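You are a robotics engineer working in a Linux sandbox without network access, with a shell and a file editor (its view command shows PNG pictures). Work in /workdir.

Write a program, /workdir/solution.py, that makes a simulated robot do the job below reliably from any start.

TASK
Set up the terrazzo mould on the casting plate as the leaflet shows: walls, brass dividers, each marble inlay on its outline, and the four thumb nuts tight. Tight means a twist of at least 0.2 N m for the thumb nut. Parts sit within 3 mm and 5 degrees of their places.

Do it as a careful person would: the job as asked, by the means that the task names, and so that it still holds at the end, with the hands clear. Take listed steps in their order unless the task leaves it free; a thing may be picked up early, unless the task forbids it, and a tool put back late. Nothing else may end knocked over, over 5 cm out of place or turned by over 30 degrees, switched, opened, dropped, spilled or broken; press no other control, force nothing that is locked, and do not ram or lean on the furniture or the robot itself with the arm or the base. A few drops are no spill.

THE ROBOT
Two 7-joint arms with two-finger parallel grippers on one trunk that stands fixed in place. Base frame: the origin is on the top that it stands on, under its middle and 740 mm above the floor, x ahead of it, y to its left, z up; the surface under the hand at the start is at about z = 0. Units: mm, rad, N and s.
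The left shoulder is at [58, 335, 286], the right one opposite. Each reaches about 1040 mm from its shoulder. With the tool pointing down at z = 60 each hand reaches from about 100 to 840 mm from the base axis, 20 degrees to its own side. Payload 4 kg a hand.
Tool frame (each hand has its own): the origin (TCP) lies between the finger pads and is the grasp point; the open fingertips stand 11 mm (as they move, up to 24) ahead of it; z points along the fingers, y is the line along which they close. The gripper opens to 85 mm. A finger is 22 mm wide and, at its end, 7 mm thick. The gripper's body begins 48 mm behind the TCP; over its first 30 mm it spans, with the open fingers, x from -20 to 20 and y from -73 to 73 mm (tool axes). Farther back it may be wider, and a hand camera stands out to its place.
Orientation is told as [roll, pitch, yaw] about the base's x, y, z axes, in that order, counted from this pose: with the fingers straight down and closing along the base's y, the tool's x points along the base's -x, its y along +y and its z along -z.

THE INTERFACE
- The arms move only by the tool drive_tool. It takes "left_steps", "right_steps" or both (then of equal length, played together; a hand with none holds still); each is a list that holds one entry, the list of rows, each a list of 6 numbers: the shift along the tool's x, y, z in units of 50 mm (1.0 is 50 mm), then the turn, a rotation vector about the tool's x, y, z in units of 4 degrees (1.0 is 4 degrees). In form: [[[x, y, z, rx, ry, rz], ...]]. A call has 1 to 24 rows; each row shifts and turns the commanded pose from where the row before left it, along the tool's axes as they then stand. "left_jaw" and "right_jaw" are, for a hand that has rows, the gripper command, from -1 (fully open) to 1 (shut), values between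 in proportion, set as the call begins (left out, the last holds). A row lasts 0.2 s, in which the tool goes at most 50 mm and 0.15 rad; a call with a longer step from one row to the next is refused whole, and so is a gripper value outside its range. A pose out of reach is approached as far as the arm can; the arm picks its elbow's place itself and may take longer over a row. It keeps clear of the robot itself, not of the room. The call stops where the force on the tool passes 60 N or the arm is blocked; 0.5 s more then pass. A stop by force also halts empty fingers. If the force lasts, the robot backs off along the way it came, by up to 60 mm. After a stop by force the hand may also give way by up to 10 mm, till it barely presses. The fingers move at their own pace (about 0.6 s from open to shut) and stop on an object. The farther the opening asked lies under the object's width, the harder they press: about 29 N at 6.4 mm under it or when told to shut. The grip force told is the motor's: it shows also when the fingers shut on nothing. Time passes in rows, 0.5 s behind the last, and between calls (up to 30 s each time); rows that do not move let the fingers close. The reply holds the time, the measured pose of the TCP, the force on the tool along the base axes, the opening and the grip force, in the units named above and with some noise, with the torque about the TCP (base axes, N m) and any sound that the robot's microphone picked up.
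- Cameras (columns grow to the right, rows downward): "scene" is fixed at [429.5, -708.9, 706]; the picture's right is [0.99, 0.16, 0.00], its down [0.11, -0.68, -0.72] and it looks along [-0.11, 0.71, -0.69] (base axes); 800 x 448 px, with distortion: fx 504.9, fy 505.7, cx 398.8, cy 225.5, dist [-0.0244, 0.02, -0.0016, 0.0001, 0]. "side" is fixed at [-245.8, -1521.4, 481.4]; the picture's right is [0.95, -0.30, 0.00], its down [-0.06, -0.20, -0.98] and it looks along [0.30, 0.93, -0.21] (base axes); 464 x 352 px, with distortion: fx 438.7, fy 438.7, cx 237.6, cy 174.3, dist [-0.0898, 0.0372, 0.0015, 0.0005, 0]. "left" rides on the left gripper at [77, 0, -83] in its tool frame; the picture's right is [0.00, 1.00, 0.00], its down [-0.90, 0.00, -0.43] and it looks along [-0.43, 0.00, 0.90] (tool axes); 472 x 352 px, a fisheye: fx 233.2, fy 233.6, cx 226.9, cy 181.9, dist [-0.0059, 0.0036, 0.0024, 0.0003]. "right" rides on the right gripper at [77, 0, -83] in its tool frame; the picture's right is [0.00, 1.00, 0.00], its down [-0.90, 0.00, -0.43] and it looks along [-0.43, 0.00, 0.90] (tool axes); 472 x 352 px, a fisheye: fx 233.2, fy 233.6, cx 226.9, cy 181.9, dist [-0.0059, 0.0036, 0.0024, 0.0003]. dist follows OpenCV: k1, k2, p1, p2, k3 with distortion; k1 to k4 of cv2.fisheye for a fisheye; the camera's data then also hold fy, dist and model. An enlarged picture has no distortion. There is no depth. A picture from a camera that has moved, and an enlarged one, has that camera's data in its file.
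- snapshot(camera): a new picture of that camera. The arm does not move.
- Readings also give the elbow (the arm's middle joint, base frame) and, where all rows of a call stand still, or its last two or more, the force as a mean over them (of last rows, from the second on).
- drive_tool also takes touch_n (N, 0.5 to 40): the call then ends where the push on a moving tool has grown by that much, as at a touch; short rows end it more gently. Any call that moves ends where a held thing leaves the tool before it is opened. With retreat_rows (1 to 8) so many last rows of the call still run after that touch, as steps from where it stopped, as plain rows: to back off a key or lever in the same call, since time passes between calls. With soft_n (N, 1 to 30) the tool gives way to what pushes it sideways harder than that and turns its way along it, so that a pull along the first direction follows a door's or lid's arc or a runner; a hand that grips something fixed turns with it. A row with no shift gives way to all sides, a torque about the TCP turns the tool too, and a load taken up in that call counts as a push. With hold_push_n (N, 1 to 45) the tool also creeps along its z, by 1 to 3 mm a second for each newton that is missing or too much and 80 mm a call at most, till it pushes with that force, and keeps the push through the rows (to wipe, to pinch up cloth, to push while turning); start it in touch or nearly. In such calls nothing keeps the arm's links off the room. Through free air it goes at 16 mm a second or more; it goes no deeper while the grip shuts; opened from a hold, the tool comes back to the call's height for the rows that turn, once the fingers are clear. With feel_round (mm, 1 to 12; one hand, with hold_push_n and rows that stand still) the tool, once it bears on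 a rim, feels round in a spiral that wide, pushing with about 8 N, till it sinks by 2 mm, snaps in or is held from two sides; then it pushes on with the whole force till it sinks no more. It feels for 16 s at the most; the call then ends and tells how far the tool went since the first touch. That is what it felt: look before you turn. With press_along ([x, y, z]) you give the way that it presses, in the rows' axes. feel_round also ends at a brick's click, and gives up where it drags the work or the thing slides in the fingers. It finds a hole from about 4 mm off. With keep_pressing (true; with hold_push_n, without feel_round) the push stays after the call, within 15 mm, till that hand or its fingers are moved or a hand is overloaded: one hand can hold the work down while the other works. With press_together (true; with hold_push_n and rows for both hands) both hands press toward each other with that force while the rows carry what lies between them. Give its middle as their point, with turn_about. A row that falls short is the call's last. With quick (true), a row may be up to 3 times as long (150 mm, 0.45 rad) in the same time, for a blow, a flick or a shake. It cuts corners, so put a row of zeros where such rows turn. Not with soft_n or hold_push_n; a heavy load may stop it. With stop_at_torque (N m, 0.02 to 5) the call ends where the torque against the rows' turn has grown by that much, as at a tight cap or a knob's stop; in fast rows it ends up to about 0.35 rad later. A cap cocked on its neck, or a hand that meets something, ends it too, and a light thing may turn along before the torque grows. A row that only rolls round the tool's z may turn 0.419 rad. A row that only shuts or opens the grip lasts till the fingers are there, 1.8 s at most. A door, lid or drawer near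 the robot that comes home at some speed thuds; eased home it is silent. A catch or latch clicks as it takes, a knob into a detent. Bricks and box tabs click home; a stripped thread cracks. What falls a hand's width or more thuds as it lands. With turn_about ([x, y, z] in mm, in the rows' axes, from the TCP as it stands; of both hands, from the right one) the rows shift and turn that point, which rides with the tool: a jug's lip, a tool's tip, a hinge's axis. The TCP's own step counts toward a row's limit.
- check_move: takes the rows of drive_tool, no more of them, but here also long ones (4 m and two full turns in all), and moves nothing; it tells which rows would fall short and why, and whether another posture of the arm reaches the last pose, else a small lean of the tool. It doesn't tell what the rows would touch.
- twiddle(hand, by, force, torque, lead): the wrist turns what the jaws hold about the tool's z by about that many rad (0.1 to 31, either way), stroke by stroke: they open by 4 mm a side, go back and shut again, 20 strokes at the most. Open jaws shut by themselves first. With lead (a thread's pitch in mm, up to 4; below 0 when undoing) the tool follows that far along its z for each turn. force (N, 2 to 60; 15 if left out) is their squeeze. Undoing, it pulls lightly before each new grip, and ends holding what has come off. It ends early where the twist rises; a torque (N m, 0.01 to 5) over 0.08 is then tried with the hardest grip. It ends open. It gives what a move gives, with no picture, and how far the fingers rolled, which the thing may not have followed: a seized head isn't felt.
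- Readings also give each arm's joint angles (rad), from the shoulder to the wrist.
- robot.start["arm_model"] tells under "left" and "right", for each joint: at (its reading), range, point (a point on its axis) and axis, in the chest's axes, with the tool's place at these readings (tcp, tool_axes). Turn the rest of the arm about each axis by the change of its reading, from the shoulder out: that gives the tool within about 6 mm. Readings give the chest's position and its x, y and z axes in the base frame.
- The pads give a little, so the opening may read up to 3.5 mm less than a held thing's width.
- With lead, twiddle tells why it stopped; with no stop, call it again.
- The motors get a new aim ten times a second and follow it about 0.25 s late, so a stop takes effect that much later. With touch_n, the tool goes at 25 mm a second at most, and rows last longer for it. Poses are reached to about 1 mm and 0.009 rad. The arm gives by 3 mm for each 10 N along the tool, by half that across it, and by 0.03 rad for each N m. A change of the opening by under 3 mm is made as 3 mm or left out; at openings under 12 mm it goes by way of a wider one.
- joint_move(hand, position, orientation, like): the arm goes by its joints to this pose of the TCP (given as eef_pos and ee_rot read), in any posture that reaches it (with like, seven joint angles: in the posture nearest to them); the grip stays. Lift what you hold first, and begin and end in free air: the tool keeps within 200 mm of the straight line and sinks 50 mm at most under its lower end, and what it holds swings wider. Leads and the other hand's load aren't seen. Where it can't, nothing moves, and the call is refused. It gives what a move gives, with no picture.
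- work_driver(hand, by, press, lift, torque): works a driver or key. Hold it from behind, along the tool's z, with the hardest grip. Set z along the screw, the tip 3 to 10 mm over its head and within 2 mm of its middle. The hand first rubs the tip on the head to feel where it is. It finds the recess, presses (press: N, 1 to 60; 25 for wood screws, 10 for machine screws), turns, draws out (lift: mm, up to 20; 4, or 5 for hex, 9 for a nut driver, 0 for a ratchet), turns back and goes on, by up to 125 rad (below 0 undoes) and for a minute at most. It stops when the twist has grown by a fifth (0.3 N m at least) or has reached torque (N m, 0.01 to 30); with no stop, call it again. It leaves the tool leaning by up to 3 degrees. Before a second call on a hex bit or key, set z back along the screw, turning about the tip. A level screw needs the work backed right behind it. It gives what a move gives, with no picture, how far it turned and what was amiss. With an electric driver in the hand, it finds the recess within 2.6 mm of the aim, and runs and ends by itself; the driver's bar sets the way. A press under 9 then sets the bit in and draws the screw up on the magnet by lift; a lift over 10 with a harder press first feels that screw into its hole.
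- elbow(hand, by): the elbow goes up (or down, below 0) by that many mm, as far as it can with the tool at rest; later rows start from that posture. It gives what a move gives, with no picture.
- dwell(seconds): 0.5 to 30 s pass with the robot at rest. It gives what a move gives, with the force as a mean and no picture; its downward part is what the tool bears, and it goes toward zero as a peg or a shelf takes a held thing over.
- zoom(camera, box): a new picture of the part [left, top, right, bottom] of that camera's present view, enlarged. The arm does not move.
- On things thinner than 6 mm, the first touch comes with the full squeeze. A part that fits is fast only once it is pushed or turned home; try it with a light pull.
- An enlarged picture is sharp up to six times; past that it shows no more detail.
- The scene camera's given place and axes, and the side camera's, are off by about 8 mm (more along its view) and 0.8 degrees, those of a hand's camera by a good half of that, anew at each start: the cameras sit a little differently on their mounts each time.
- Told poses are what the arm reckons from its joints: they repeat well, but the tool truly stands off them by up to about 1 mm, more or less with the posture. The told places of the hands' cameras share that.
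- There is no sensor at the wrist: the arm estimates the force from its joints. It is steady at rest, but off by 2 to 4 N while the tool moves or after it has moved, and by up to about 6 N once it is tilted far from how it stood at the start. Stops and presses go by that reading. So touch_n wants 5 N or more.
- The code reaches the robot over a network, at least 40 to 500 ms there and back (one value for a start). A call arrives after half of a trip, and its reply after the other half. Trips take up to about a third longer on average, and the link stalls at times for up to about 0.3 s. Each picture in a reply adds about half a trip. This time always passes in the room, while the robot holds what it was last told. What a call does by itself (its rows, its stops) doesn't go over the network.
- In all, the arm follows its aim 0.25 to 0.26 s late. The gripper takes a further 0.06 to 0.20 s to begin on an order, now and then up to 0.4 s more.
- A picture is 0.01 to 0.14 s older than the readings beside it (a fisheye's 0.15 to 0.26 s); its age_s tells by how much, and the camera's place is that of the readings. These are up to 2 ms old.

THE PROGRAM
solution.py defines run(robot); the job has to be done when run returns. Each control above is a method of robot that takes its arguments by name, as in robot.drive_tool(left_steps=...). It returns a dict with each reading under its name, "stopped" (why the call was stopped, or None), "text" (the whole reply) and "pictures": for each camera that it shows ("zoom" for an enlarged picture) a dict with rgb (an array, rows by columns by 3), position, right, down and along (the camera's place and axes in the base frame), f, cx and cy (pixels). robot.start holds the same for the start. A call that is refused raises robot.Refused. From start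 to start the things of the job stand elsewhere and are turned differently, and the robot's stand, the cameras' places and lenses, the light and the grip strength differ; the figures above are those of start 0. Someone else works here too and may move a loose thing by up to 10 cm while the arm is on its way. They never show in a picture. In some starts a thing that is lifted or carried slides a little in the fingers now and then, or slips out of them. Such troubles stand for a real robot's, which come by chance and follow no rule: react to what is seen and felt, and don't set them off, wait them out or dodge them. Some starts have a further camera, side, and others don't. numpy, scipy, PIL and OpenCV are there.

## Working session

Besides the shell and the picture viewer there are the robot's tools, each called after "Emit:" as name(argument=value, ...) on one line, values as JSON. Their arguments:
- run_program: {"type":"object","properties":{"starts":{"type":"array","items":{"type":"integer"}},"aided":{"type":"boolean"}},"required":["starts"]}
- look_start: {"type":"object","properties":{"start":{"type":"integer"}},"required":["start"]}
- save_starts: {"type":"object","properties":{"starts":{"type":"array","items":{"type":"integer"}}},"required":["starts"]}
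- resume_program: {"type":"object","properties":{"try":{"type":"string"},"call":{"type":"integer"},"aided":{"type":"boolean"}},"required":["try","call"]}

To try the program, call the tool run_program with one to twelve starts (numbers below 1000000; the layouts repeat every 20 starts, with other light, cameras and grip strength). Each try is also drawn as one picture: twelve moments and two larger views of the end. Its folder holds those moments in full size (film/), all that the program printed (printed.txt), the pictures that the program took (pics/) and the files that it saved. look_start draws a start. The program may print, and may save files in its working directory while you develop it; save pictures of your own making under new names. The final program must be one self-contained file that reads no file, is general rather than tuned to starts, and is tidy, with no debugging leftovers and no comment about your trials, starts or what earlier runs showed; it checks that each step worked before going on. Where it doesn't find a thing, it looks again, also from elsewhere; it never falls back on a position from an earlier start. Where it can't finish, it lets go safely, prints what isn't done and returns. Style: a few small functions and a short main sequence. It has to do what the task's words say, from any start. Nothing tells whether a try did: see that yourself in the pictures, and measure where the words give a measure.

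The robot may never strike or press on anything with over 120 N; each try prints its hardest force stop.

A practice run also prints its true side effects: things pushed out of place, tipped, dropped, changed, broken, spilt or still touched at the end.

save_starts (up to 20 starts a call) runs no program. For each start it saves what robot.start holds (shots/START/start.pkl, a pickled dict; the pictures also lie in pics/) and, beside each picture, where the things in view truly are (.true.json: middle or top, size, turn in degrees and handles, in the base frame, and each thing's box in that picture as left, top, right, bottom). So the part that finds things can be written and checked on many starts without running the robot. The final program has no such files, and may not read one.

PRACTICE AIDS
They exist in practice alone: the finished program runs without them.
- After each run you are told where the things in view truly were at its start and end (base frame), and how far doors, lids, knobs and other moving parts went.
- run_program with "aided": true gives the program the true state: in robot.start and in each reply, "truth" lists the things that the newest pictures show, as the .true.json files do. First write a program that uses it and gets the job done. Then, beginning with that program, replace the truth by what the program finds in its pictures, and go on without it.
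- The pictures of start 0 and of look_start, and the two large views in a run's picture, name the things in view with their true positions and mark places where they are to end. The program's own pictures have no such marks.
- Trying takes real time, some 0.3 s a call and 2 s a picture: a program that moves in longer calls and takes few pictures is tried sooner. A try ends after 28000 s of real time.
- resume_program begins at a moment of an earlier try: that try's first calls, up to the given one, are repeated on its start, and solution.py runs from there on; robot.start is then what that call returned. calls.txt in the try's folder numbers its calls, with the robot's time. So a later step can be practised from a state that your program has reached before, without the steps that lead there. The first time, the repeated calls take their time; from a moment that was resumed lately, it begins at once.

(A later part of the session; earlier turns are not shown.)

```bash
cd /workdir && cat src/3_vision.py src/4_finding.py
```

```text
# ---------------------------------------------------------------- pictures and fitting

@dataclass
class Camera:
    """What is learnt about a hand's camera: its offset from the told place, and its colour cast."""
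    offset: np.ndarray = field(default_factory=frame)
    balance: np.ndarray = field(default_factory=lambda: np.ones(3))


def told_pose(picture):
    pose = np.eye(4)
    pose[:3] = np.c_[picture["right"], picture["down"], picture["along"], picture["position"]]
    return pose


class View:
    """An enlarged picture, with the solids of the hand that stand in its way."""

    def __init__(self, picture, camera, hand):
        self.camera, self.hand, self.told = camera, hand, told_pose(picture)
        self.focal, self.centre = picture["f"], np.array([picture["cx"], picture["cy"]])
        rgb = picture["rgb"].astype(np.float32)
        self.rgb = cv2.GaussianBlur(rgb * (170 / np.percentile(rgb.mean(2), 70)), (0, 0), 0.9)
        self.size = np.array(rgb.shape[1::-1])
        self.maps = None

    @property
    def pose(self):
        return self.told @ self.camera.offset

    def pixels(self, points):
        local = apply(inverse(self.pose), points)
        return local[..., :2] / np.maximum(local[..., 2:], 1.0) * self.focal + self.centre

    def sees(self, points, solids=()):
        pixels = self.pixels(points)
        seen = ((pixels > 3) & (pixels < self.size - 4)).all(-1)
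        for solid in [*self.hand, *solids]:
            seen[seen] = ~solid.hides(points[seen], self.pose[:3, 3])
        return seen

    def sample(self, pixels, image=None):
        pixels = pixels.astype(np.float32)
        return cv2.remap(self.rgb if image is None else image, pixels[..., 0], pixels[..., 1], cv2.INTER_CUBIC,
                         borderMode=cv2.BORDER_REPLICATE)

    def edge_maps(self):
        """How much each pixel looks like a step, in eight directions, and like a dark line."""
        if self.maps is None:
            gy, gx = np.gradient(self.rgb, axis=(0, 1))
            steps = np.array([norm(gx * np.cos(a) + gy * np.sin(a)) for a in np.arange(8) * PI / 8], np.float32)
            steps = np.maximum(steps - 0.7 * np.roll(steps, 4, 0), 0)
            line = cv2.morphologyEx(self.rgb.mean(2), cv2.MORPH_BLACKHAT, np.ones((9, 9), np.uint8))
            self.maps = np.array([cv2.GaussianBlur(m / (m + 12), (0, 0), 1.0) for m in [*steps, line]])
        return self.maps


class Trace:
    """A model's edges as they should lie in one view, and how they move with the model."""

    def __init__(self, view, edges, pose, solids):
        eye = apply(inverse(pose), view.pose[:3, 3])
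        ray = unit(eye - edges[:, :3])
        first, second = (ray * edges[:, 6:9]).sum(1), (ray * edges[:, 9:12]).sum(1)
        facing = np.where(edges[:, 12] == 2, first * second < 0, np.maximum(first, second) > 0.12)
        edges = edges[facing & (norm(np.cross(ray, edges[:, 3:6])) > 0.2)]
        edges = edges[view.sees(apply(pose, edges[:, :3]), solids)]
        self.view, self.points, self.line = view, edges[:, :3], edges[:, 12] == 1
        self.pixels = self.project(pose)
        self.normal = unit(view.pixels(apply(pose, self.points + edges[:, 3:6] * 0.1)) - self.pixels)[:, ::-1] * [1, -1]
        self.flow = np.stack([(self.project(pose @ motion(d * 1e-4)) - self.pixels) * 1e4 for d in np.eye(6)], -1)

    def project(self, pose):
        return self.view.pixels(apply(pose, self.points))

    def rate(self, twists, stride):
        """The edge strength under the model for each of many trial motions."""
        maps, pick = self.view.edge_maps(), slice(None, None, stride)
        direction = np.round(np.arctan2(self.normal[pick, 1], self.normal[pick, 0]) * 8 / PI).astype(int) % 8
        layer = np.where(self.line[pick], 8, direction)[:, None]
        u, v = [np.clip(self.pixels[pick, k, None] + self.flow[pick, k] @ twists.T + 0.5, 0, self.view.size[k] - 1).astype(np.int32)
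                for k in (0, 1)]
        return maps[layer, v, u].sum(0)

    def peaks(self):
        """Across each sample: where the picture has edges (in pixels) and how clear they are."""
        offsets = np.arange(-6, 6.1, 0.5)
        across = self.pixels[:, None] + offsets[:, None] * self.normal[:, None]
        along = self.normal[:, None, ::-1] * [1, -1]
        colours = np.mean([self.view.sample(across + k * along) for k in (-1, 0, 1)], 0)
        grey = colours.mean(2)
        step = norm(colours[:, 2:] - colours[:, :-2])[:, 2:-2]
        dark = grey[:, 6:] + grey[:, :-6] - 2 * grey[:, 3:-3]
        response = np.where(self.line[:, None], dark, step)
        a, b, c = response[:, :-2], response[:, 1:-1], response[:, 2:]
        is_peak = (b > a) & (b >= c) & (b > 0)
        where = offsets[4:-4] + 0.25 * (a - c) / np.where(is_peak, a - 2 * b + c, np.inf)
        return where, np.where(is_peak, b ** 2 / (b ** 2 + 7.0 ** 2), 0)


def traces_of(views, kind, pose, solids):
    solids = [*solids, *(solid.moved(pose) for solid in kind.core)]
    traces = [Trace(view, kind.edges, pose, solids) for view in views]
    return [trace for trace in traces if len(trace.points) >= 6]


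def search(traces, slack):
    """The best of a grid of motions, each within its slack."""
    speed = np.percentile(norm(np.vstack([t.flow for t in traces]).transpose(0, 2, 1)), 80, axis=0) + 1e-6
    pitch = 2.0
    while np.prod(2 * (slack * speed // pitch) + 1) > 25000:
        pitch *= 1.1
    twists = grid(*[np.arange(-n, n + 1) * pitch / s for n, s in zip(slack * speed // pitch, speed)])
    stride = sum(len(t.points) for t in traces) // 250 + 1
    rating = sum(trace.rate(twists, stride) for trace in traces)
    return twists[np.argmax(rating * (1 - 0.02 * ((twists / (slack + 1e-9)) ** 2).sum(1)))]


def refine(traces, slack, strayed, widths):
    """The motion that draws the model onto the nearest edges, and each sample's support."""
    slope = np.vstack([(t.flow * t.normal[..., None]).sum(1) for t in traces])
    where, clear = [np.vstack(part) for part in zip(*[t.peaks() for t in traces])]
    prior, twist = 12 / (slack + 1e-7) ** 2, np.zeros(6)
    for width in widths:
        match = clear * np.exp(-0.5 * ((where - (slope @ twist)[:, None]) / width) ** 2)
        share = match / (match.sum(1, keepdims=True) + 0.3)
        twist = np.linalg.solve(slope.T @ (slope * share.sum(1)[:, None]) + np.diag(prior * 0.1),
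                                slope.T @ (share * where).sum(1) - prior * 0.1 * strayed)
    return twist, (clear * (np.abs(where - (slope @ twist)[:, None]) < 1.2)).max(1)


def fit(views, kind, guess, slack, solids=()):
    """The thing of this kind near the guess; slack bounds its shift and turn in its own axes.

    Its score is the share of its visible edges that the pictures bear out.
    """
    slack = np.array(slack, float) * [1, 1, 1, 1, 1, kind.symmetry > 0]
    traces = traces_of(views, kind, guess, solids)
    if not traces:
        return Thing(kind, guess, 0.0)
    pose, support = guess @ motion(search(traces, slack)), [0.0]
    for widths in ((2, 1.7, 1.4, 1.2), (1.2, 1, 0.8, 0.8)):
        traces = traces_of(views, kind, pose, solids)
        if traces:
            twist, support = refine(traces, slack, between(guess, pose), widths)
            pose = pose @ motion(twist)
    return Thing(kind, pose, np.sum(support) / (len(support) + 4))


# ---------------------------------------------------------------- finding things on the bench

HUES = {"green": (138, 25, 0.05), "blue": (-117, 25, 0.04), "red": (16, 13, 0.13), "orange": (46, 9, 0.42), "brass": (75, 12, 0.38)}
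SURE = 0.5                       # the score from which a fit is believed
CELL = 1.5                       # mm to a pixel of a plan view
BENCH = grid(np.arange(-120, 800, CELL), np.arange(-700, 700, CELL)).reshape(-1, int(1400 / CELL) + 1, 2)


def plan_view(views, picture_of, z, solids=(), backdrop=()):
    """The mean of the views' pictures, laid on the level plane at height z.

    It leaves out what the solids hide and what is seen against the backdrop's solids.
    """
    points = np.dstack([BENCH, np.full(BENCH.shape[:2], z)])
    total, count = np.zeros((2, *BENCH.shape[:2]), np.float32)
    for view in views:
        few, eye = points[1::3, 1::3], view.pose[:3, 3]
        seen = view.sees(few, solids) & view.sees(eye + (few - eye) * eye[2] / (eye[2] - z), backdrop)
        seen = cv2.resize(seen.astype(np.float32), BENCH.shape[1::-1]) > 0.5
        total += seen * view.sample(view.pixels(points), picture_of(view))
        count += seen
    return total / (count + 0.05)


def stencil(shapes, yaw, draw):
    """The shapes, turned by yaw and drawn on the plan view's grid, with a sum of one."""
    reach = int(max(norm(shape).max() for shape in shapes) / CELL) + 8
    canvas = np.zeros((2 * reach + 1, 2 * reach + 1), np.uint8)
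    turned = [(shape @ frame(yaw=yaw)[:2, :2].T / CELL + reach)[:, ::-1] for shape in shapes]
    draw(canvas, [np.round(shape * 16).astype(np.int32) for shape in turned])
    return canvas.astype(np.float32) / canvas.sum()


def filled(canvas, shapes):
    cv2.fillPoly(canvas, shapes, 255, cv2.LINE_AA, 4)


def outlined(canvas, shapes):
    cv2.polylines(canvas, shapes, True, 255, 1, cv2.LINE_AA, 4)


def best_matches(plan, shapes, yaws, draw, count, apart):
    """The poses at which the shapes stand out most from their surroundings in the plan view."""
    best, best_yaw = np.zeros((2, *plan.shape), np.float32)
    for yaw in yaws:
        inside = stencil(shapes, yaw, draw)
        around = (cv2.dilate(inside, np.ones((11, 11))) > 0) & (cv2.dilate(inside, np.ones((3, 3))) == 0)
        match = cv2.filter2D(plan, -1, inside - 0.8 * around.astype(np.float32) / around.sum(), borderType=cv2.BORDER_CONSTANT)
        best_yaw[match > best] = yaw
        best = np.maximum(best, match)
    peaks = np.argwhere((best == ndimage.maximum_filter(best, int(apart / CELL))) & (best > 0.25 * best.max()))
    peaks = sorted(map(tuple, peaks), key=lambda at: -best[at])
    return [frame(*BENCH[at], 0, best_yaw[at]) for at in peaks[:count]]


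def find_plate(views):
    plan = plan_view(views, lambda view: view.edge_maps()[8], PLATE_TOP)
    guesses = best_matches(cv2.GaussianBlur(plan, (0, 0), 1.5), PLATE_MARKS, np.radians(np.arange(-180, 0, 3)), outlined, 3, 40)
    fits = [fit([view], PLATE, guess @ frame(z=PLATE_TOP), [12, 12, 12, 0, 0, 0.05]) for guess in guesses for view in views]
    plate = max(fits, key=lambda thing: thing.score)
    return frame(*plate.pose[:2, 3], PLATE_TOP, heading(plate.pose)) if plate.score > 0.5 else None


def calibrate(camera, views, guess):
    """Learns the camera's offset and colour cast from views of the plate; gives the plate's pose."""
    points, sightings, greys = np.c_[grid([-100, -35, 35, 100], [-45, 0, 45]), np.zeros(12)], [], []
    for view in views:
        plate = fit([view], PLATE, guess, [20, 20, 22, 0.025, 0.025, 0.04])
        spots = apply(plate.pose, points)
        if plate.score > 0.5:
            sightings.append((view, view.pixels(spots)))
            greys.append(np.median(view.sample(view.pixels(spots[view.sees(spots)])[None])[0], 0))
    if len(sightings) < 4:
        return None

    def misfit(unknowns):
        camera.offset = motion(unknowns[:6])
        spots = apply(guess @ frame(*unknowns[6:8], 0, unknowns[8]), points)
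        return np.r_[np.concatenate([(view.pixels(spots) - seen).ravel() for view, seen in sightings]), unknowns[3:6] * 100]

    unknowns = optimize.least_squares(misfit, np.zeros(9), loss="soft_l1", f_scale=2, x_scale="jac").x
    grey = np.median(unit(np.array(greys)), 0)
    camera.offset, camera.balance = motion(unknowns[:6]), grey.mean() / grey
    return guess @ frame(*unknowns[6:8], 0, unknowns[8])


def likeness(rgb, colour):
    """How much white-balanced pixels look like the colour, from 0 to 1."""
    logs = np.log(np.maximum(rgb, 0) + 8)
    u, v, light = logs[..., 0] - logs[..., 1], logs[..., 1] - logs[..., 2], logs.mean(-1)
    strength = np.hypot(u, v)
    if colour in ("white", "black"):
        return ramp(strength, 0.19, 0.1) * (ramp(light, 5.05, 5.3) if colour == "white" else ramp(light, 5.35, 5.15))
    hue, spread, faint = HUES[colour]
    off = np.abs(wrap(np.degrees(np.arctan2(v, u)) - hue, 360))
    glare = 0.8 * ramp(light, 5.28, 5.4) * (colour == "brass")
    return np.maximum(ramp(off, spread + 8, spread) * ramp(strength, faint, 1.4 * faint + 0.03), glare)


def ramp(values, zero, one):
    return np.clip((values - zero) / (one - zero), 0, 1).astype(np.float32)


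def colour_share(views, thing, solids):
    """The share of the thing's top that shows its colour."""
    kind, shares = thing.kind, [0.0] * 3
    points = apply(thing.pose, kind.top)
    for view in views:
        seen = points[view.sees(points, solids)]
        if len(seen):
            shares += list(likeness(view.sample(view.pixels(seen)[None])[0] * view.camera.balance, kind.colour))
    return np.mean(shares)


def examine(views, kind, guess, slack, solids):
    """Fits the thing near the guess, either way round; its score also counts its colour."""
    ways = HALF_TURNS if kind.symmetry == 1 else HALF_TURNS[:1]
    thing = max((fit(views, kind, guess @ way, slack, solids) for way in ways), key=lambda thing: thing.score)
    thing.score *= min(1.0, colour_share(views, thing, solids) / 0.5)
    return thing


def room_round(thing, solids):
    return clearance(apply(thing.pose, np.vstack([thing.kind.top, (0, 0, 2)])), solids)


def find(views, kind, count, solids):
    """Up to so many upright things of the kind that stand clear of the solids and of each other."""
    yaws = np.arange(0, PI / max(1, kind.symmetry // 2), min(3 / kind.half[0], 0.2)) if kind.symmetry else [0]
    slack, found, sure = [4 + kind.half[0] / 10, 6, 0, 0, 0, 7 / kind.half[0]], [], []
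    for floor in (0, RACK.height) if kind in DIVIDERS else (0,):
        plan = plan_view(views, lambda view: likeness(view.rgb * view.camera.balance, kind.colour), floor + kind.height - 2,
                         solids, solids if kind in INLAYS else ())
        guesses = [guess @ frame(z=floor) for guess in best_matches(plan, [kind.outline], yaws, filled, count + 7, 36)]
        found += [examine(views, kind, guess, slack, solids) for guess in guesses if room_round(Thing(kind, guess), solids) > -2.5]
    for thing in sorted(found, key=lambda thing: -thing.score):
        if thing.score > (SURE if kind in PARTS else 0.25) and room_round(thing, [*solids, *solids_of(sure)]) > -0.5:
            sure.append(thing)
    return sure[:count]


def find_furniture(views, plate, solids):
    """The leaflet and the room's wall, which stand behind the plate, the rack and the jar."""
    guesses = [plate @ frame(x, y, -PLATE_TOP) for x in (-150, -50, 50, 150) for y in (130, 160, 190, 220)]
    leaflet = max((fit(views, LEAFLET, guess, [55, 17, 0, 0, 0, 0.1]) for guess in guesses), key=lambda thing: thing.score)
    things = [leaflet, fit(views, BACK, plate @ frame(0, 380, -PLATE_TOP), [0, 40, 0, 0, 0, 0.01], leaflet.solids)]
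    for kind in (RACK, JAR):
        things += find(views, kind, 1, [*solids, *solids_of(things)])
    return things
```

```bash
cd /workdir && cat src/5_arm.py src/6_planning.py
```

```text
# ---------------------------------------------------------------- the arms

WRIST = 310.0                    # from the TCP back to the wrist's centre
HIGH = 320.0                     # a height of the TCP that clears all on the bench
ROW = np.array([50.0] * 3 + [np.radians(4)] * 3)


class Trouble(Exception):
    """A step didn't go as planned."""


@functools.cache
def hand_points(gap):
    return np.vstack([solid.skin(4 if solid.pose[2, 3] > -20 else 14) for solid in hand_solids(gap)])


def rows_along(poses):
    return [[float(value) for value in between(a, b) / ROW] for a, b in zip(poses, poses[1:])]


def raised(pose, height):
    return frame(z=height) @ pose


class Arm:
    """One arm. Its long moves are planned in polar terms round its own foot."""

    def __init__(self, robot, name, readings):
        self.robot, self.name, self.readings, self.camera = robot, name, readings, Camera()
        model = robot.start["arm_model"][name]
        self.shoulder = np.r_[model["point"][0][:2], 0] + robot.start["chest position"]
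        self.roll_sense = np.sign(np.dot(model["axis"][6], model["tool_axes"][2]))
        self.side = np.sign(self.shoulder[1])
        self.column = post(50, 0, 340, *self.shoulder[:2])
        self.lens = robot.start["pictures"][name]
        self.mount = inverse(self.pose) @ told_pose(self.lens)
        self.rest = frame(270, self.side * 570, HIGH, self.side * PI / 2) @ DOWN

    def reading(self, what):
        return self.readings[f"{self.name}_{what}"]

    @property
    def pose(self):
        pose = frame(*self.reading("eef_pos"))
        pose[:3, :3] = Rotation.from_euler("xyz", self.reading("ee_rot")).as_matrix() * [-1, 1, -1]
        return pose

    @property
    def gap(self):
        return float(np.clip(self.reading("finger_gap"), 0, 85))

    def call(self, control, **arguments):
        reply = getattr(self.robot, control)(**arguments)
        self.readings.update(reply)
        return reply

    def drive(self, poses, **options):
        """Goes through the poses; tells why it was stopped, if it was."""
        rows = rows_along([self.pose, *poses])
        for first in range(0, len(rows), 24):
            stopped = self.call("drive_tool", **{self.name + "_steps": [rows[first:first + 24]]}, **options)["stopped"]
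            if stopped:
                return stopped
        return None

    def line(self, goal, step=30.0, **options):
        start, twist = self.pose, between(self.pose, goal)
        count = int(max(norm(twist[:3]) / step, norm(twist[3:]) / 0.1)) + 1
        return self.drive([start @ motion(twist * share) for share in np.linspace(0, 1, count + 1)[1:]] + [goal], **options)

    def move(self, goal, step=30.0):
        """A straight move that has to get through."""
        stopped = self.line(goal, step)
        if stopped:
            raise Trouble(stopped)

    def settle(self, goal):
        """Works off what is left of the error, down to the smallest step that the arm makes."""
        for _ in range(4):
            error = between(self.pose, goal)
            large = np.abs(error) > [0.5, 0.5, 0.8, 0.007, 0.007, 0.005]
            if not large.any():
                return
            self.move(self.pose @ motion(error * np.where(large, 0.8, 0.2)))

    def open_to(self, gap):
        self.drive([self.pose], **{self.name + "_jaw": float(np.clip(1 - gap / 42.5, -1, 1))})

    def polar(self, pose):
        """The wrist's radius and bearing, the TCP's height, and the tool's spin and lean against that bearing."""
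        wrist = (apply(pose, [0, 0, -WRIST]) - self.shoulder)[:2]
        bearing = np.arctan2(wrist[1], wrist[0])
        local = frame(yaw=-bearing) @ pose
        lean = unit(np.array([local[1, 2], -local[0, 2], 0])) * np.arccos(np.clip(-local[2, 2], -1, 1))
        return np.r_[norm(wrist), bearing, pose[2, 3], heading(motion(np.r_[0, 0, 0, -lean]) @ local), lean[:2]]

    def unpolar(self, values):
        radius, bearing, height, spin = values[:4]
        pose = frame(yaw=bearing) @ motion(np.r_[0, 0, 0, values[4:], 0]) @ frame(yaw=spin) @ DOWN
        pose[:3, 3] = *(apply(frame(*self.shoulder, bearing), [radius, 0, 0]) + WRIST * pose[:3, 2])[:2], height
        return pose

    def stretch(self, pose):
        return norm(apply(pose, [0, 0, -WRIST]) - self.shoulder)

    def strain(self, pose):
        """How awkward the pose is: 0 at ease, infinite out of reach."""
        stretch = self.stretch(pose)
        if not 262 < stretch < 715:
            return np.inf
        radius, bearing, _, spin = np.abs(self.polar(pose)[:4])
        if radius < 200 or bearing > 2.6 or spin > 2.75:
            return np.inf
        return max(0, 300 - stretch, stretch - 620) / 40 + max(0, spin - 2.3) * 4 + stretch / 2000

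    def route(self, goal, solids, load=(), lowest=0.0):
        """The lowest way to the goal on which the hand and its load keep clear of the solids."""
        start, end = self.polar(self.pose), self.polar(goal)
        roll = self.roll_sense * self.reading("joint angles")[6]
        start[3] = wrap(start[3] + roll) - roll
        body = np.vstack([hand_points(self.gap)[::2], *load])
        margin = min(12, *(clearance(apply(pose, body), solids) - 1.5 for pose in (self.pose, goal)))
        low = max(lowest, min(start[2], end[2]))
        for height in np.arange(low, max(low, HIGH) + 40, 25):
            for radius in (None, 400, 265):
                keys = np.array([start, start, start, end, end, end])
                keys[1:5, 2] = np.maximum(keys[1:5, 2], height)
                keys[2:4, 0] = radius or keys[2:4, 0]
                poses = [pose for a, b in zip(keys, keys[1:]) for pose in self.sweep(a, b)]
                if all(250 < self.stretch(pose) < 728 for pose in poses):
                    if clearance(np.array([apply(pose, body) for pose in poses]), solids) > margin:
                        return poses[1::2] + [goal]
        return None

    def sweep(self, a, b):
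        """Poses between two sets of polar values, two to a row, with a pause at the end."""
        change = np.abs(b - a)
        length = norm([change[0], change[1] * max(a[0], b[0]), change[2]]) + norm(change[4:]) * WRIST
        count = np.ceil(max(length / 38, (abs(b[1] + b[3] - a[1] - a[3]) + norm(change[4:])) / 0.13) - 1e-9)
        return [self.unpolar(a + (b - a) * min(1, k / (2 * count))) for k in range(1, 2 * int(count) + 3) if count]

    def reaches(self, poses):
        poses = poses[:-2][::len(poses) // 20 + 1] + poses[-2:]
        reply = self.robot.check_move(**{self.name + "_steps": [rows_along([self.pose, *poses])]})
        return "fall short" not in reply["text"]

    def follow(self, route):
        stopped = self.drive(route) if route else "no clear way"
        if stopped or norm(between(self.pose, route[-1])[:3]) > 12:
            raise Trouble(stopped or "the arm fell short")

    def travel(self, goal, solids, load=(), lowest=0.0):
        self.follow(self.route(goal, solids, load, lowest))

    def view(self, box):
        """An enlarged picture of a part of the hand camera's view."""
        box = np.clip(box, 0, self.lens["rgb"].shape[1::-1] * 2)
        picture = self.robot.zoom(camera=self.name, box=[int(side) for side in box])["pictures"]["zoom"]
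        return View(picture, self.camera, [solid.moved(self.pose) for solid in hand_solids(self.gap)])

    def view_of(self, points):
        local = apply(inverse(self.pose @ self.mount @ self.camera.offset), points)
        angle = np.minimum(np.arctan2(norm(local[:, :2]), local[:, 2]), 0.8)
        pixels = unit(local[:, :2]) * angle[:, None] * self.lens["f"] + (self.lens["cx"], self.lens["cy"])
        pixels = np.clip(pixels, 20, np.array(self.lens["rgb"].shape[1::-1]) - 20)
        return self.view(np.r_[pixels.min(0) - 20, pixels.max(0) + 20])

    def wide_views(self):
        return [self.view(box) for box in ([50, 45, 240, 235], [214, 45, 404, 235])]


# ---------------------------------------------------------------- choosing how to take a thing

RELAY = 8.0                      # the cost of setting a thing down on the way



@dataclass(eq=False)
class Plan:
    cost: float
    arm: Arm
    thing: Thing                 # turned so that the fingers close along its y
    grip: np.ndarray             # the tool's pose in the thing's frame
    opening: float
    way: np.ndarray              # from the grasp to the place from which the hand looks and comes
    target: np.ndarray = None    # None: the thing has to be set down and taken anew

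    @property
    def grasp(self):
        return self.thing.pose @ self.grip

    @property
    def hover(self):
        return frame(*self.way) @ self.grasp


def width_of(kind):
    return 2 * kind.half[1]


def release_gap(kind):
    return max(14.0, width_of(kind) + 4)


@functools.cache
def grips_of(kind):
    """The tool's possible poses in the thing's frame, each with its cost, the cheapest first."""
    offsets = {SIDE_WALL: (0, 25, 45, 70), END_WALL: (0, 20, 45), LONG_DIVIDER: (0, 25, 45, 75), SHORT_DIVIDER: (0, 20, 40)}
    offsets = {sign * offset for offset in offsets.get(kind, (0,)) for sign in (1, -1)}
    depths = [(depth, cost) for depth, cost in ((18, 0), (13, 0.3), (9.5, 1), (7, 2), (5.5, 3)) if depth <= kind.height - 6]
    rolls = (0, 12, -12, 24, -24) if kind in (SIDE_WALL, END_WALL, LONG_DIVIDER) else (0,)
    spins = HALF_TURNS if kind.symmetry == 1 else HALF_TURNS[:1]
    grips = []
    for offset, (depth, cost), pitch, roll, spin in itertools.product(offsets, depths, range(-60, 61, 15), rolls, spins):
        pose = (frame(offset, 0, kind.height - depth + 5) @ spin @ DOWN @ turn(0, np.radians(roll))
                @ turn(1, np.radians(pitch)) @ frame(z=5 - tip_reach(width_of(kind))))
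        lean = RELAY + abs(pitch) / 15 + abs(roll) / 2 if pitch or roll else 0
        grips.append((cost + (offset / 30) ** 2 + lean, pose))
    return sorted(grips, key=lambda grip: grip[0])


def crowding(room):
    return np.inf if room < 1.2 else 0.7 * max(0, 6 - room)


def best_target(arm, kind, grip, target, solids):
    """The cost and the best of the alike ways round in which the arm can set the thing at the target."""
    hand, options = apply(grip, hand_points(release_gap(kind))), [(np.inf, None)]
    for pose in (target @ spin for spin in kind.turns):
        strain = max(arm.strain(raised(pose @ grip, height)) for height in (0, 60))
        if strain < np.inf:
            options.append((strain + crowding(clearance(apply(pose, hand), solids)), pose))
    return min(options, key=lambda option: option[0])


def approaches(arm, thing, grip, solids):
    """The ways in which the arm can come at the thing with this grip, each with its cost and opening."""
    kind, grasp = thing.kind, thing.pose @ grip
    upright = grasp[2, 2] < -0.999
    for direction in [np.array([0, 0, 1.0])] + ([] if upright else [-grasp[:3, 2]]):
        way = direction * (50 + 0.6 * kind.half[0])
        strain = max(arm.strain(grasp), arm.strain(frame(*way) @ grasp))
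        if strain == np.inf or not upright and clearance(apply(frame(*way / 5) @ thing.pose, kind.skin), solids) < 1:
            continue
        steps = np.outer((0, 0.2, 0.4, 0.7, 1), way)[:, None]
        for spare in (15, 8):
            opening = max(13, width_of(kind) + spare)
            hand = apply(grasp, hand_points(opening))
            if upright or clearance(hand + steps, thing.solids) > 1:
                cost = crowding(clearance(hand, solids))
                if cost < np.inf:
                    yield strain + max(cost, crowding(clearance(hand + steps[1:], solids))) + 0.1 * (15 - spare), opening, way


def plans_for(arms, thing, target, solids, ceiling=np.inf):
    """Plans to take the thing to the target or at least to pick it up, the cheapest first."""
    kind, waiting = thing.kind, []
    for grip_cost, grip in grips_of(kind):
        waiting.sort(key=lambda plan: plan.cost)
        while waiting and waiting[0].cost <= grip_cost + 1:
            yield waiting.pop(0)
        if grip_cost >= ceiling:
            break
        for arm in arms:
            end_cost, end = best_target(arm, kind, grip, target, solids) if grip[2, 2] < -0.999 else (0, None)
            for turned in (Thing(kind, thing.pose @ spin) for spin in kind.turns):
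                waiting += [Plan(grip_cost + cost + (RELAY if end_cost == np.inf else end_cost), arm, turned, grip, opening, way, end)
                            for cost, opening, way in approaches(arm, turned, grip, solids) if cost < np.inf]
    yield from sorted(waiting, key=lambda plan: plan.cost)


def free_spot(arms, arm, kind, grip, target, solids):
    """A place on the bench where this arm can set the thing down and from which it can go to the target."""
    spots = [frame(x, y, 0, yaw) for x, y, yaw in grid(np.arange(160, 600, 40), np.arange(-440, 441, 40), np.arange(12) * PI / 6)]
    spots = [spot for spot in spots if max(arm.strain(raised(spot @ grip, height)) for height in (0, 80)) < 1.5]
    spots.sort(key=lambda spot: norm((spot - arm.pose)[:2, 3]) + norm((spot - target)[:2, 3]) + 20 * norm(between(arm.pose, spot @ grip)[3:]))
    hand, others = apply(grip, hand_points(release_gap(kind) + 10)), [solid for solid in solids if solid is not TABLE]
    for room in (35, 15):
        for spot in spots:
            if clearance(apply(spot, kind.skin), others) > room and clearance(apply(spot, hand), others) > 10:
                if any(plan.target is not None for plan in itertools.islice(plans_for(arms, Thing(kind, spot), target, solids, RELAY), 1)):
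                    return spot
    raise Trouble(f"no room to set down the {kind.name}")
```

```bash
cd /workdir && cat src/7_bench.py src/8_job.py dev_tail.py off.py ov.py
```

```text
# ---------------------------------------------------------------- keeping track of the bench

class Bench:
    """The arms, and what is known of the things round them."""

    def __init__(self, robot):
        readings = dict(robot.start)
        self.arms = [Arm(robot, name, readings) for name in ("left", "right")]
        self.plate = None
        self.furniture, self.loose, self.placed = [], [], []

    def solids(self, but=None):
        things = [thing for thing in self.furniture + self.loose + self.placed if thing is not but]
        return [TABLE, *TRUNK, *(arm.column for arm in self.arms), *solids_of(things)]

    def missing(self, kind):
        return kind.count - sum(thing.kind is kind for thing in self.loose + self.placed)

    def park(self, arm):
        if norm(between(arm.pose, arm.rest)[:3]) > 15:
            arm.travel(arm.rest, self.solids(), lowest=150 if self.furniture else HIGH)

    def make_way_for(self, arm):
        for other in self.arms:
            if other is not arm:
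                self.park(other)

    def visit(self, arm, pose):
        self.make_way_for(arm)
        arm.travel(pose, self.solids(), lowest=0 if self.furniture else HIGH)

    def take_stock(self, views):
        for kind in PARTS:
            if self.missing(kind) > 0:
                self.loose += find(views, kind, self.missing(kind), self.solids())

    def review(self, views):
        """Corrects the loose things that these views show, and forgets those that are gone."""
        for thing in list(self.loose):
            solids = self.solids(but=thing)
            if np.any([view.sees(apply(thing.pose, thing.kind.top), solids) for view in views], 0).mean() > 0.55:
                seen = examine(views, thing.kind, thing.pose, [8, 8, 0, 0, 0, 8 / thing.kind.half[0]], solids)
                thing.pose, thing.score = seen.pose, seen.score
                if seen.score < SURE * 0.8:
                    self.loose.remove(thing)

    def mould(self):
        """The plate with its walls and dividers, as one thing to look for."""
        parts = [Thing(thing.kind, inverse(self.plate) @ thing.pose) for thing in self.placed]
        edges = [moved_edges(part.pose, part.kind.edges) for part in parts if part.kind.symmetry in (1, 2)]
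        return Kind("mould", "white", PLATE.outline, 0, 2, 1, np.vstack([PLATE.edges, *edges]), core=solids_of(parts))

    def sight_plate(self, views, solids=()):
        """The plate's pose as these views have it."""
        seen = fit(views, self.mould(), self.plate, [5, 5, 3, 0.005, 0.005, 0.012], solids)
        if seen.score < 0.3:
            raise Trouble("the plate isn't seen")
        return seen.pose


def station(arm, x, y, spin=None, height=HIGH):
    return frame(x, arm.side * y, height, arm.side * (PI / 2 if spin is None else spin)) @ DOWN


def look_round(bench):
    """Looks the bench over, learns the cameras on the plate's outlines and notes where things stand."""
    views = []
    for arm in bench.arms:
        for x, y in ((380, 480), (340, 240), (400, 0)):
            bench.visit(arm, station(arm, x, y))
            views += arm.wide_views()
    guess = find_plate(views)
    if guess is None:
        raise Trouble("the casting plate isn't found")
    poses = [learn_camera(bench, arm, guess) for arm in bench.arms[::-1]]
    bench.plate = poses[0] @ motion(between(*poses) / 2)
    bench.furniture = [Thing(PLATE, bench.plate)]
    bench.furniture += find_furniture(views, bench.plate, bench.solids())
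    bench.take_stock(views)


def learn_camera(bench, arm, plate):
    bearing, views = arm.polar(plate @ DOWN)[1], []
    marks = apply(plate, grid([-110, 110], [-50, 50], [0]))
    for spin, height in ((2.3, 200), (1.5, 120), (0.8, 200), (-0.8, 200), (-1.5, 120), (-2.3, 200)):
        pose = frame(*plate[:2, 3], height, bearing + spin) @ frame(-20) @ DOWN
        bench.make_way_for(arm)
        arm.travel(pose, bench.solids(), lowest=0 if views else HIGH)
        arm.move(pose)
        views.append(arm.view_of(marks))
    pose = calibrate(arm.camera, views, plate)
    if pose is None:
        raise Trouble("the plate's outlines aren't seen")
    return pose


def look_for(bench, kind, near=None):
    """Looks from one place after another, first from over `near`, till a missing thing of the kind is found."""
    stops = [(arm, station(arm, x, y, spin)) for spin in (0.3, -1.2) for arm in bench.arms
             for x, y in ((330, 110), (560, 330), (330, 560), (480, 60))]
    if near is not None:
        above = [(arm, frame(*near[:2], 220, spin) @ frame(x) @ DOWN) for x in (0, 80, 160) for arm in bench.arms
                 for spin in np.arange(8) * PI / 4]
        above = [(arm, pose) for arm, pose in above if arm.strain(pose) < 2 and clearance(apply(pose, hand_points(85)), bench.solids()) > 20]
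        above.sort(key=lambda stop: norm(stop[1][:2, 3] - near[:2]) + norm(between(stop[0].pose, stop[1]) * [1, 1, 1, 0, 0, 30]) / 3)
        stops = above[:1] + above[4:5] + stops
    wanted = bench.missing(kind)
    for arm, pose in stops:
        if arm.strain(pose) < np.inf and arm.route(pose, bench.solids()):
            bench.visit(arm, pose)
            arm.open_to(85)
            views = arm.wide_views()
            bench.take_stock(views)
            if bench.missing(kind) < wanted:
                return
    raise Trouble(f"a {kind.name} isn't found")


# ---------------------------------------------------------------- taking and setting

TOUCH = 7.0                      # N; the least push that the arm tells from its own noise


def choose(bench, things, target):
    """The best plan for any of the things that an arm has a clear way to."""
    plans = [(plan, thing) for thing in things
             for plan in itertools.islice(plans_for(bench.arms, thing, target, bench.solids(but=thing)), 24)]
    plans.sort(key=lambda pair: pair[0].cost + min(0.8, norm(between(pair[0].arm.pose, pair[0].hover) / [400, 400, 400, 3, 3, 3])))
    for plan, thing in plans:
        bench.make_way_for(plan.arm)
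        route = plan.arm.route(plan.hover, bench.solids())
        if route and plan.arm.reaches(route + [plan.grasp]):
            return plan, thing, route
    raise Trouble(f"no way to take a {things[0].kind.name}")


def approach(bench, kind, target):
    """Brings a hand over a loose thing of the kind and has a close look at it."""
    things, looked, last_seen = [], None, None
    for _ in range(6):
        if not things:
            if not any(thing.kind is kind for thing in bench.loose) or last_seen is not None:
                look_for(bench, kind, last_seen)
            things = [thing for thing in bench.loose if thing.kind is kind]
        plan, thing, route = choose(bench, things, target)
        if looked is plan.arm and norm(between(plan.arm.pose, plan.hover) / [20, 20, 20, 0.3, 0.3, 0.6]) < 1:
            return plan, thing
        plan.arm.open_to(max(plan.opening, 50))
        plan.arm.follow(route)
        plan.arm.move(plan.hover)
        last_seen = thing.pose[:3, 3]
        bench.review([plan.arm.view_of(apply(thing.pose, grid(*np.outer(kind.half + (22, 22, 0), (-1, 1))) + (0, 0, kind.half[2])))])
        things, looked = ([thing], plan.arm) if thing in bench.loose else ([], None)
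    raise Trouble(f"the {kind.name} doesn't stay put")


def pick(bench, plan, thing):
    arm, kind = plan.arm, thing.kind
    arm.open_to(plan.opening)
    near = frame(*plan.way * (38 + thing.pose[2, 3] - apply(plan.grasp, [0, 0, tip_reach(plan.opening)])[2]) / plan.way[2]) @ plan.grasp
    arm.move(near)
    arm.settle(near)
    if arm.line(plan.grasp, step=3, touch_n=TOUCH) and norm(between(arm.pose, plan.grasp)[:3]) > 2:
        arm.move(plan.hover)
        raise Trouble(f"the fingers met something on the way to the {kind.name}")
    arm.settle(plan.grasp)
    arm.open_to(0)
    if not -4.5 < arm.gap - width_of(kind) < 2:
        arm.open_to(plan.opening)
        arm.move(plan.hover)
        raise Trouble(f"the fingers missed the {kind.name}")
    bench.loose.remove(thing)
    arm.move(near, step=8)


def sight(bench, arm, kind, held, target):
    """The held thing's pose in the tool frame, and the pose of its target as the same pictures have it."""
    pose = arm.pose @ held
    points = np.vstack([apply(pose, kind.top * [1.25, 1, 1]), apply(target, grid([-45, 45], [-45, 45], [0]))])
    views = [arm.view_of(points)]
    thing = fit(views, kind, pose, [8, 1.5, 8, 0.02, 0.15, 0.02])
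    if thing.score < 0.35:
        raise Trouble(f"the {kind.name} isn't seen in the hand")
    return inverse(arm.pose) @ thing.pose, bench.sight_plate(views, thing.solids) @ inverse(bench.plate) @ target


def entry_height(kind):
    """How far over its place a thing first meets the mould."""
    return {SIDE_WALL: STUD, NUT: STUD - SIDE_WALL.height}.get(kind, SIDE_WALL.height)


def level(held, kind):
    return held


def set_in(bench, arm, kind, held, target):
    entry = entry_height(kind)
    arm.travel(raised(target, entry + 20) @ inverse(held), bench.solids(), [apply(held, kind.skin)])
    arm.move(raised(target, entry + 20) @ inverse(held))
    held, target = sight(bench, arm, kind, held, target)
    end = target @ inverse(held)
    arm.move(raised(end, entry + 5))
    arm.settle(raised(end, entry + 5))
    arm.line(raised(end, -3), step=2, touch_n=TOUCH)
    return end


def set_down(bench, arm, kind, held, spot):
    end = spot @ inverse(held)
    arm.travel(raised(end, 40), bench.solids(), [apply(held, kind.skin)])
    arm.move(raised(end, 12))
    arm.line(raised(end, -6), step=2, touch_n=TOUCH)
    bench.loose.append(Thing(kind, spot))
    arm.open_to(release_gap(kind) + 10)
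    arm.move(raised(end, 50))


def put(bench, kind, place):
    target = bench.plate @ place
    for _ in range(3):
        plan, thing = approach(bench, kind, target)
        pick(bench, plan, thing)
        arm, held = plan.arm, inverse(plan.grip)
        if plan.target is None:
            set_down(bench, arm, kind, held, free_spot(bench.arms, arm, kind, plan.grip, target, bench.solids()))
            continue
        end = set_in(bench, arm, kind, held, plan.target)
        arm.open_to(release_gap(kind))
        arm.move(raised(end, 60))
        bench.placed.append(Thing(kind, plan.target))
        arm.view_of(apply(plan.target, grid(*np.outer(kind.half + (22, 22, 0), (-1, 1)))))
        return


def run(robot):
    bench = Bench(robot)
    look_round(bench)
    for step in STEPS[:5]:
        for kind, place in step:
            put(bench, kind, place)
    for arm in bench.arms:
        bench.park(arm)


# ======== dev only
import sys as _sys, time as _time, pickle as _pickle, traceback as _tb
np.set_printoptions(precision=2, suppress=True, linewidth=200)
_S = {'n': 0, 'pic': 0, 'bench': None, 'views': []}
def _pp(T): return np.r_[T[:3, 3], np.degrees(Rotation.from_matrix(T[:3, :3]).as_euler('xyz'))].round(1).tolist()
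def _tw(a, b): t = between(a, b); return np.r_[t[:3], np.degrees(t[3:])].round(1).tolist()
def _log(*a): print(*a, file=_S['log'], flush=True)
class _Robot:
    def __init__(s, r): s.r = r; s.start = r.start; s.Refused = r.Refused
    def __getattr__(s, name):
        def f(**k):
            r = getattr(s.r, name)(**k); _S['n'] += 1
            hand = k.get('hand') or k.get('camera') or [x.split('_')[0] for x in k if x.endswith('_steps')][0]
            o = {a: (round(b, 2) if isinstance(b, float) else b) for a, b in k.items() if not a.endswith('_steps') and a not in ('hand', 'camera')}
            if name == 'check_move':
                if 'fall short' in r['text']: _log('     #%d check' % _S['n'], r['text'][:300])
            elif name == 'zoom': _S['pic'] += 1
            else:
                rows = k.get(hand + '_steps', [[]])[0]
                _log('     #%d %s %s%d' % (_S['n'], hand[0], '' if name == 'drive_tool' else name, len(rows)), o or '', 't%.0f' % r['time'], r[hand + '_eef_pos'], 'F', r[hand + '_contact_force'], 'g', r[hand + '_finger_gap'],
                     ('STOP ' + str(r['stopped']).replace('the force on the tool changed by as much as was asked', 'touch').split('; the commanded pose')[0][8:]) if r['stopped'] else '', {a: b for a, b in r.items() if not a.startswith(('left_', 'right_', 'chest')) and 'joints allow' not in a and a not in ('text', 'stopped', 'time', 'pictures', 'truth')} or '')
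            return r
        return f
def _wrap(name, before=None, after=None, owner=None):
    f = getattr(owner, name) if owner else globals()[name]
    def g(*a, **k):
        if before: before(*a, **k)
        try: r = f(*a, **k)
        except Trouble as t: _log('  TROUBLE in', name, ':', t); raise
        if after: after(r, *a, **k)
        return r
    setattr(owner, name, g) if owner else globals().__setitem__(name, g)
def _show(p):
    g = p.grip; tip = apply(g, [0, 0, tip_reach(width_of(p.thing.kind))])
    return '%s c%.1f off%.0f d%.0f p%.0f r%.0f o%.0f %s' % (p.arm.name, p.cost, tip[0], p.thing.kind.height - tip[2], np.degrees(np.arcsin(g[2, 0])), np.degrees(np.arcsin(g[2, 1])), p.opening, 'RELAY' if p.target is None else '')
def _saw(v, arm, box):
    v.number = _S['n']
    with open('views.pkl', 'ab') as f:
        _pickle.dump(dict(n=_S['n'], jpg=cv2.imencode('.png', v.raw)[1], f=v.focal, c=v.centre, told=v.told, hand=arm.name, tcp=arm.pose, gap=arm.gap), f)
_vi = View.__init__
def _vinit(s, picture, camera, hand): _vi(s, picture, camera, hand); s.raw = picture['rgb']
View.__init__ = _vinit
def _fitted(t, views, kind, guess, slack, solids=()):
    if _S['bench'].furniture and len(views) <= 3 and not _S.get('quiet'):
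        _log('    fit', [v.number for v in views], kind.name, '%.2f' % t.score, _pp(t.pose), 'd', _tw(guess, t.pose))
        with open('fits.pkl', 'ab') as f: _pickle.dump(dict(views=[v.number for v in views], kind=kind.name, guess=guess, slack=slack, pose=t.pose, score=t.score, solids=[(s.pose, s.half, s.corner) for s in solids]), f)
def _state(b): return dict(n=_S['n'], plate=b.plate, cams={a.name: (a.camera.offset, a.camera.balance) for a in b.arms}, **{k: [(t.kind.name, t.pose) for t in getattr(b, k)] for k in ('furniture', 'loose', 'placed')})
def _dump(b):
    with open('states.pkl', 'ab') as f: _pickle.dump(_state(b), f)
def _restore(b, st):
    K = {k.name: k for k in PARTS + [PLATE, RACK, JAR, LEAFLET, BACK]}; b.plate = st['plate']; _S['n'] = st['n']
    for a in b.arms: a.camera.offset, a.camera.balance = st['cams'][a.name]
    for k in ('furniture', 'loose', 'placed'): setattr(b, k, [Thing(K[n], p) for n, p in st[k]])
_wrap('__init__', after=lambda r, b, robot: _S.update(bench=b), owner=Bench)
_wrap('view', after=_saw, owner=Arm)
_wrap('fit', after=_fitted)
_wrap('find', lambda *a: _S.update(quiet=True), lambda r, v, kind, n, s: (_S.update(quiet=False), _log('  find', kind.name, n, [(round(float(t.score), 2), _pp(t.pose)[:3] + _pp(t.pose)[5:]) for t in r])))
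_wrap('look_for', lambda b, kind, near=None: _log(' LOOK_FOR', kind.name, near))
_wrap('choose', after=lambda r, *a: _log('  plan', _show(r[0]), _pp(r[1].pose)))
_wrap('put', lambda b, kind, place, *a: (_dump(b), _log('PUT', kind.name, _pp(place), 'call', _S['n'], 'real %.0f' % (_time.time() - _S['t0']))))
for _n in ('pick', 'set_in', 'set_down', 'approach'): _wrap(_n, lambda *a, _n=_n, **k: _log('  ' + _n))
_wrap('settle', after=lambda r, arm, goal: _log('    settled', _tw(arm.pose, goal)), owner=Arm)
_run = run
def run(robot):
    _S['log'] = open('log.txt', 'w'); _S['t0'] = _time.time()
    try: globals().get('_main', _run)(_Robot(robot))
    except Exception: _log(_tb.format_exc()); print(_tb.format_exc()[-120:])
    _dump(_S['bench']); _log('END real %.0f cpu %.0f calls %d pics %d' % (_time.time() - _S['t0'], _time.process_time(), _S['n'], _S['pic']))
import glob,pickle,time,json,sys
exec(''.join(open(f).read() for f in sorted(glob.glob('/workdir/src/[1-9]_*.py'))))
from u import grid as mosaic
np.set_printoptions(precision=3,suppress=True,linewidth=170)
def draw(view,things,solids=(),scale=1):
    im=np.clip(view.rgb,0,255).astype(np.uint8)[...,::-1].copy()
    if scale!=1: im=cv2.resize(im,None,fx=scale,fy=scale,interpolation=cv2.INTER_CUBIC)
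    for t in things:
        tr=traces_of([view],t.kind,t.pose,solids)
        if not tr: continue
        tr=tr[0]
        w,c=tr.peaks(); s=(c*(abs(w)<1.2)).max(1)
        for p,k in zip((tr.pixels+.5)*scale-.5,s): cv2.circle(im,tuple(np.round(p).astype(int)),0 if scale<1.5 else 1,(0,255,0) if k>.5 else (255,0,255),-1)
    return im
def views_of(pics,cams): return [View(p,cams[p['hand']],[s.moved(p['tcp']) for s in hand_solids(85)]) for p in pics]
def pp(T): return np.r_[T[:3,3],np.degrees(Rotation.from_matrix(T[:3,:3]).as_euler('xyz'))]
def load(i):
    f=sorted(glob.glob('/workdir/runs/009_*/D.pkl'))[i]; d=pickle.load(open(f,'rb')); c,P=pickle.load(open('/workdir/cal.pkl','rb'))[i]
    cams={h:Camera(*c[h]) for h in c}
    return d,cams,views_of(d['survey'],cams),P
def rect(v,pose,xs,ys,s,step=10):
    us=np.arange(*xs,1/s); vs=np.arange(ys[1],ys[0],-1/s)
    X=apply(pose,np.stack(np.broadcast_arrays(us[None],vs[:,None],0),-1))
    im=np.clip(v.sample(v.pixels(X)),0,255).astype(np.uint8)[...,::-1].copy()
    for x in range(int(np.ceil(xs[0]/step))*step,int(xs[1]),step):
        c=int(round((x-xs[0])*s))
        if x%(2*step)==0: cv2.putText(im,str(x),(c-8,12),0,.35,(255,0,0))
        for y in range(int(np.ceil(ys[0]/step))*step,int(ys[1]),step):
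            r=int(round((ys[1]-y)*s)); cv2.circle(im,(c,r),1,(255,0,0),-1)
            if y%(2*step)==0: cv2.putText(im,str(y),(1,r+4),0,.35,(255,0,0))
    return im
class FakeRobot:
    def __init__(s,i=0): s.start=pickle.load(open(f'/workdir/shots/{i}/start.pkl','rb'))
def fake_arms(i=0):
    r=FakeRobot(i); R=dict(r.start); return [Arm(r,n,R) for n in ('left','right')]
def show(p):
    g=p.grip; pitch=np.degrees(np.arcsin(g[2,0])); roll=np.degrees(np.arcsin(g[2,1])); tip=apply(g,[0,0,tip_reach(width_of(p.thing.kind))])
    return '%s c%.1f off%.0f d%.0f p%.0f r%.0f o%.0f %s'%(p.arm.name[0],p.cost,tip[0],p.thing.kind.height-tip[2],pitch,roll,p.opening-width_of(p.thing.kind),'RELAY' if p.target is None else '')
def stream(fn):
    out=[]
    with open(fn,'rb') as f:
        while True:
            try: out.append(pickle.load(f))
            except EOFError: return out
KINDS={k.name:k for k in PARTS+[PLATE,RACK,JAR,LEAFLET,BACK]}
class Run:
    def __init__(s,tag):
        s.dir=glob.glob('/workdir/runs/'+tag.replace('_','_start'))[0]; s.raw={v['n']:v for v in stream(s.dir+'/views.pkl')}; s.states=stream(s.dir+'/states.pkl')
        try: s.fits=stream(s.dir+'/fits.pkl')
        except FileNotFoundError: s.fits=[]
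        s.cams={h:Camera(*c) for h,c in s.states[-1]['cams'].items()}
    def view(s,n):
        r=s.raw[n]; T=r['told']
        v=View(dict(rgb=cv2.imdecode(r['jpg'],1),f=r['f'],cx=r['c'][0],cy=r['c'][1],right=T[:3,0],down=T[:3,1],along=T[:3,2],position=T[:3,3]),s.cams[r['hand']],[x.moved(r['tcp']) for x in hand_solids(r['gap'])])
        v.tcp,v.n,v.gap,v.arm=r['tcp'],n,r['gap'],r['hand']; return v
    def bench(s,n):
        st=[x for x in s.states if x['n']<=n][-1]; b=Bench(FakeRobot()); b.plate=st['plate']
        for a in b.arms: a.camera=s.cams[a.name]
        for k in ('furniture','loose','placed'): setattr(b,k,[Thing(KINDS[n],p) for n,p in st[k]])
        return b
    def overlay(s,n,scale=1):
        v=s.view(n); F=[f for f in s.fits if n in f['views']]; im=None
        base=np.clip(v.rgb,0,255).astype(np.uint8)[...,::-1]; im=cv2.resize(base,None,fx=scale,fy=scale,interpolation=cv2.INTER_CUBIC)
        for f in F:
            if any(g['kind']==f['kind'] and g['score']>f['score'] and norm(g['pose'][:3,3]-f['pose'][:3,3])<10 for g in F): continue
            k=KINDS.get(f['kind']) or s.bench(n).mould()
            for tr in traces_of([v],k,f['pose'],[Solid(*x) for x in f['solids']]):
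                w,c=tr.peaks(); q=(c*(abs(w)<1.2)).max(1)
                for p,g in zip((tr.pixels+.5)*scale-.5,q): cv2.circle(im,tuple(np.round(p).astype(int)),0 if scale<1.5 else 1,(0,255,0) if g>.5 else (255,0,255),-1)
        cv2.putText(im,str(n),(4,16),0,.6,(0,0,255),2); return im
from off import *
r=Run(sys.argv[1]); ns=list(map(int,sys.argv[2:])); c=min(len(ns),2 if len(ns)<=4 else 3 if len(ns)<=9 else 4)
cv2.imwrite('v/a.png',mosaic([r.overlay(n,{1:2,2:1.8,3:1.25,4:1}[c]) for n in ns],c))
```

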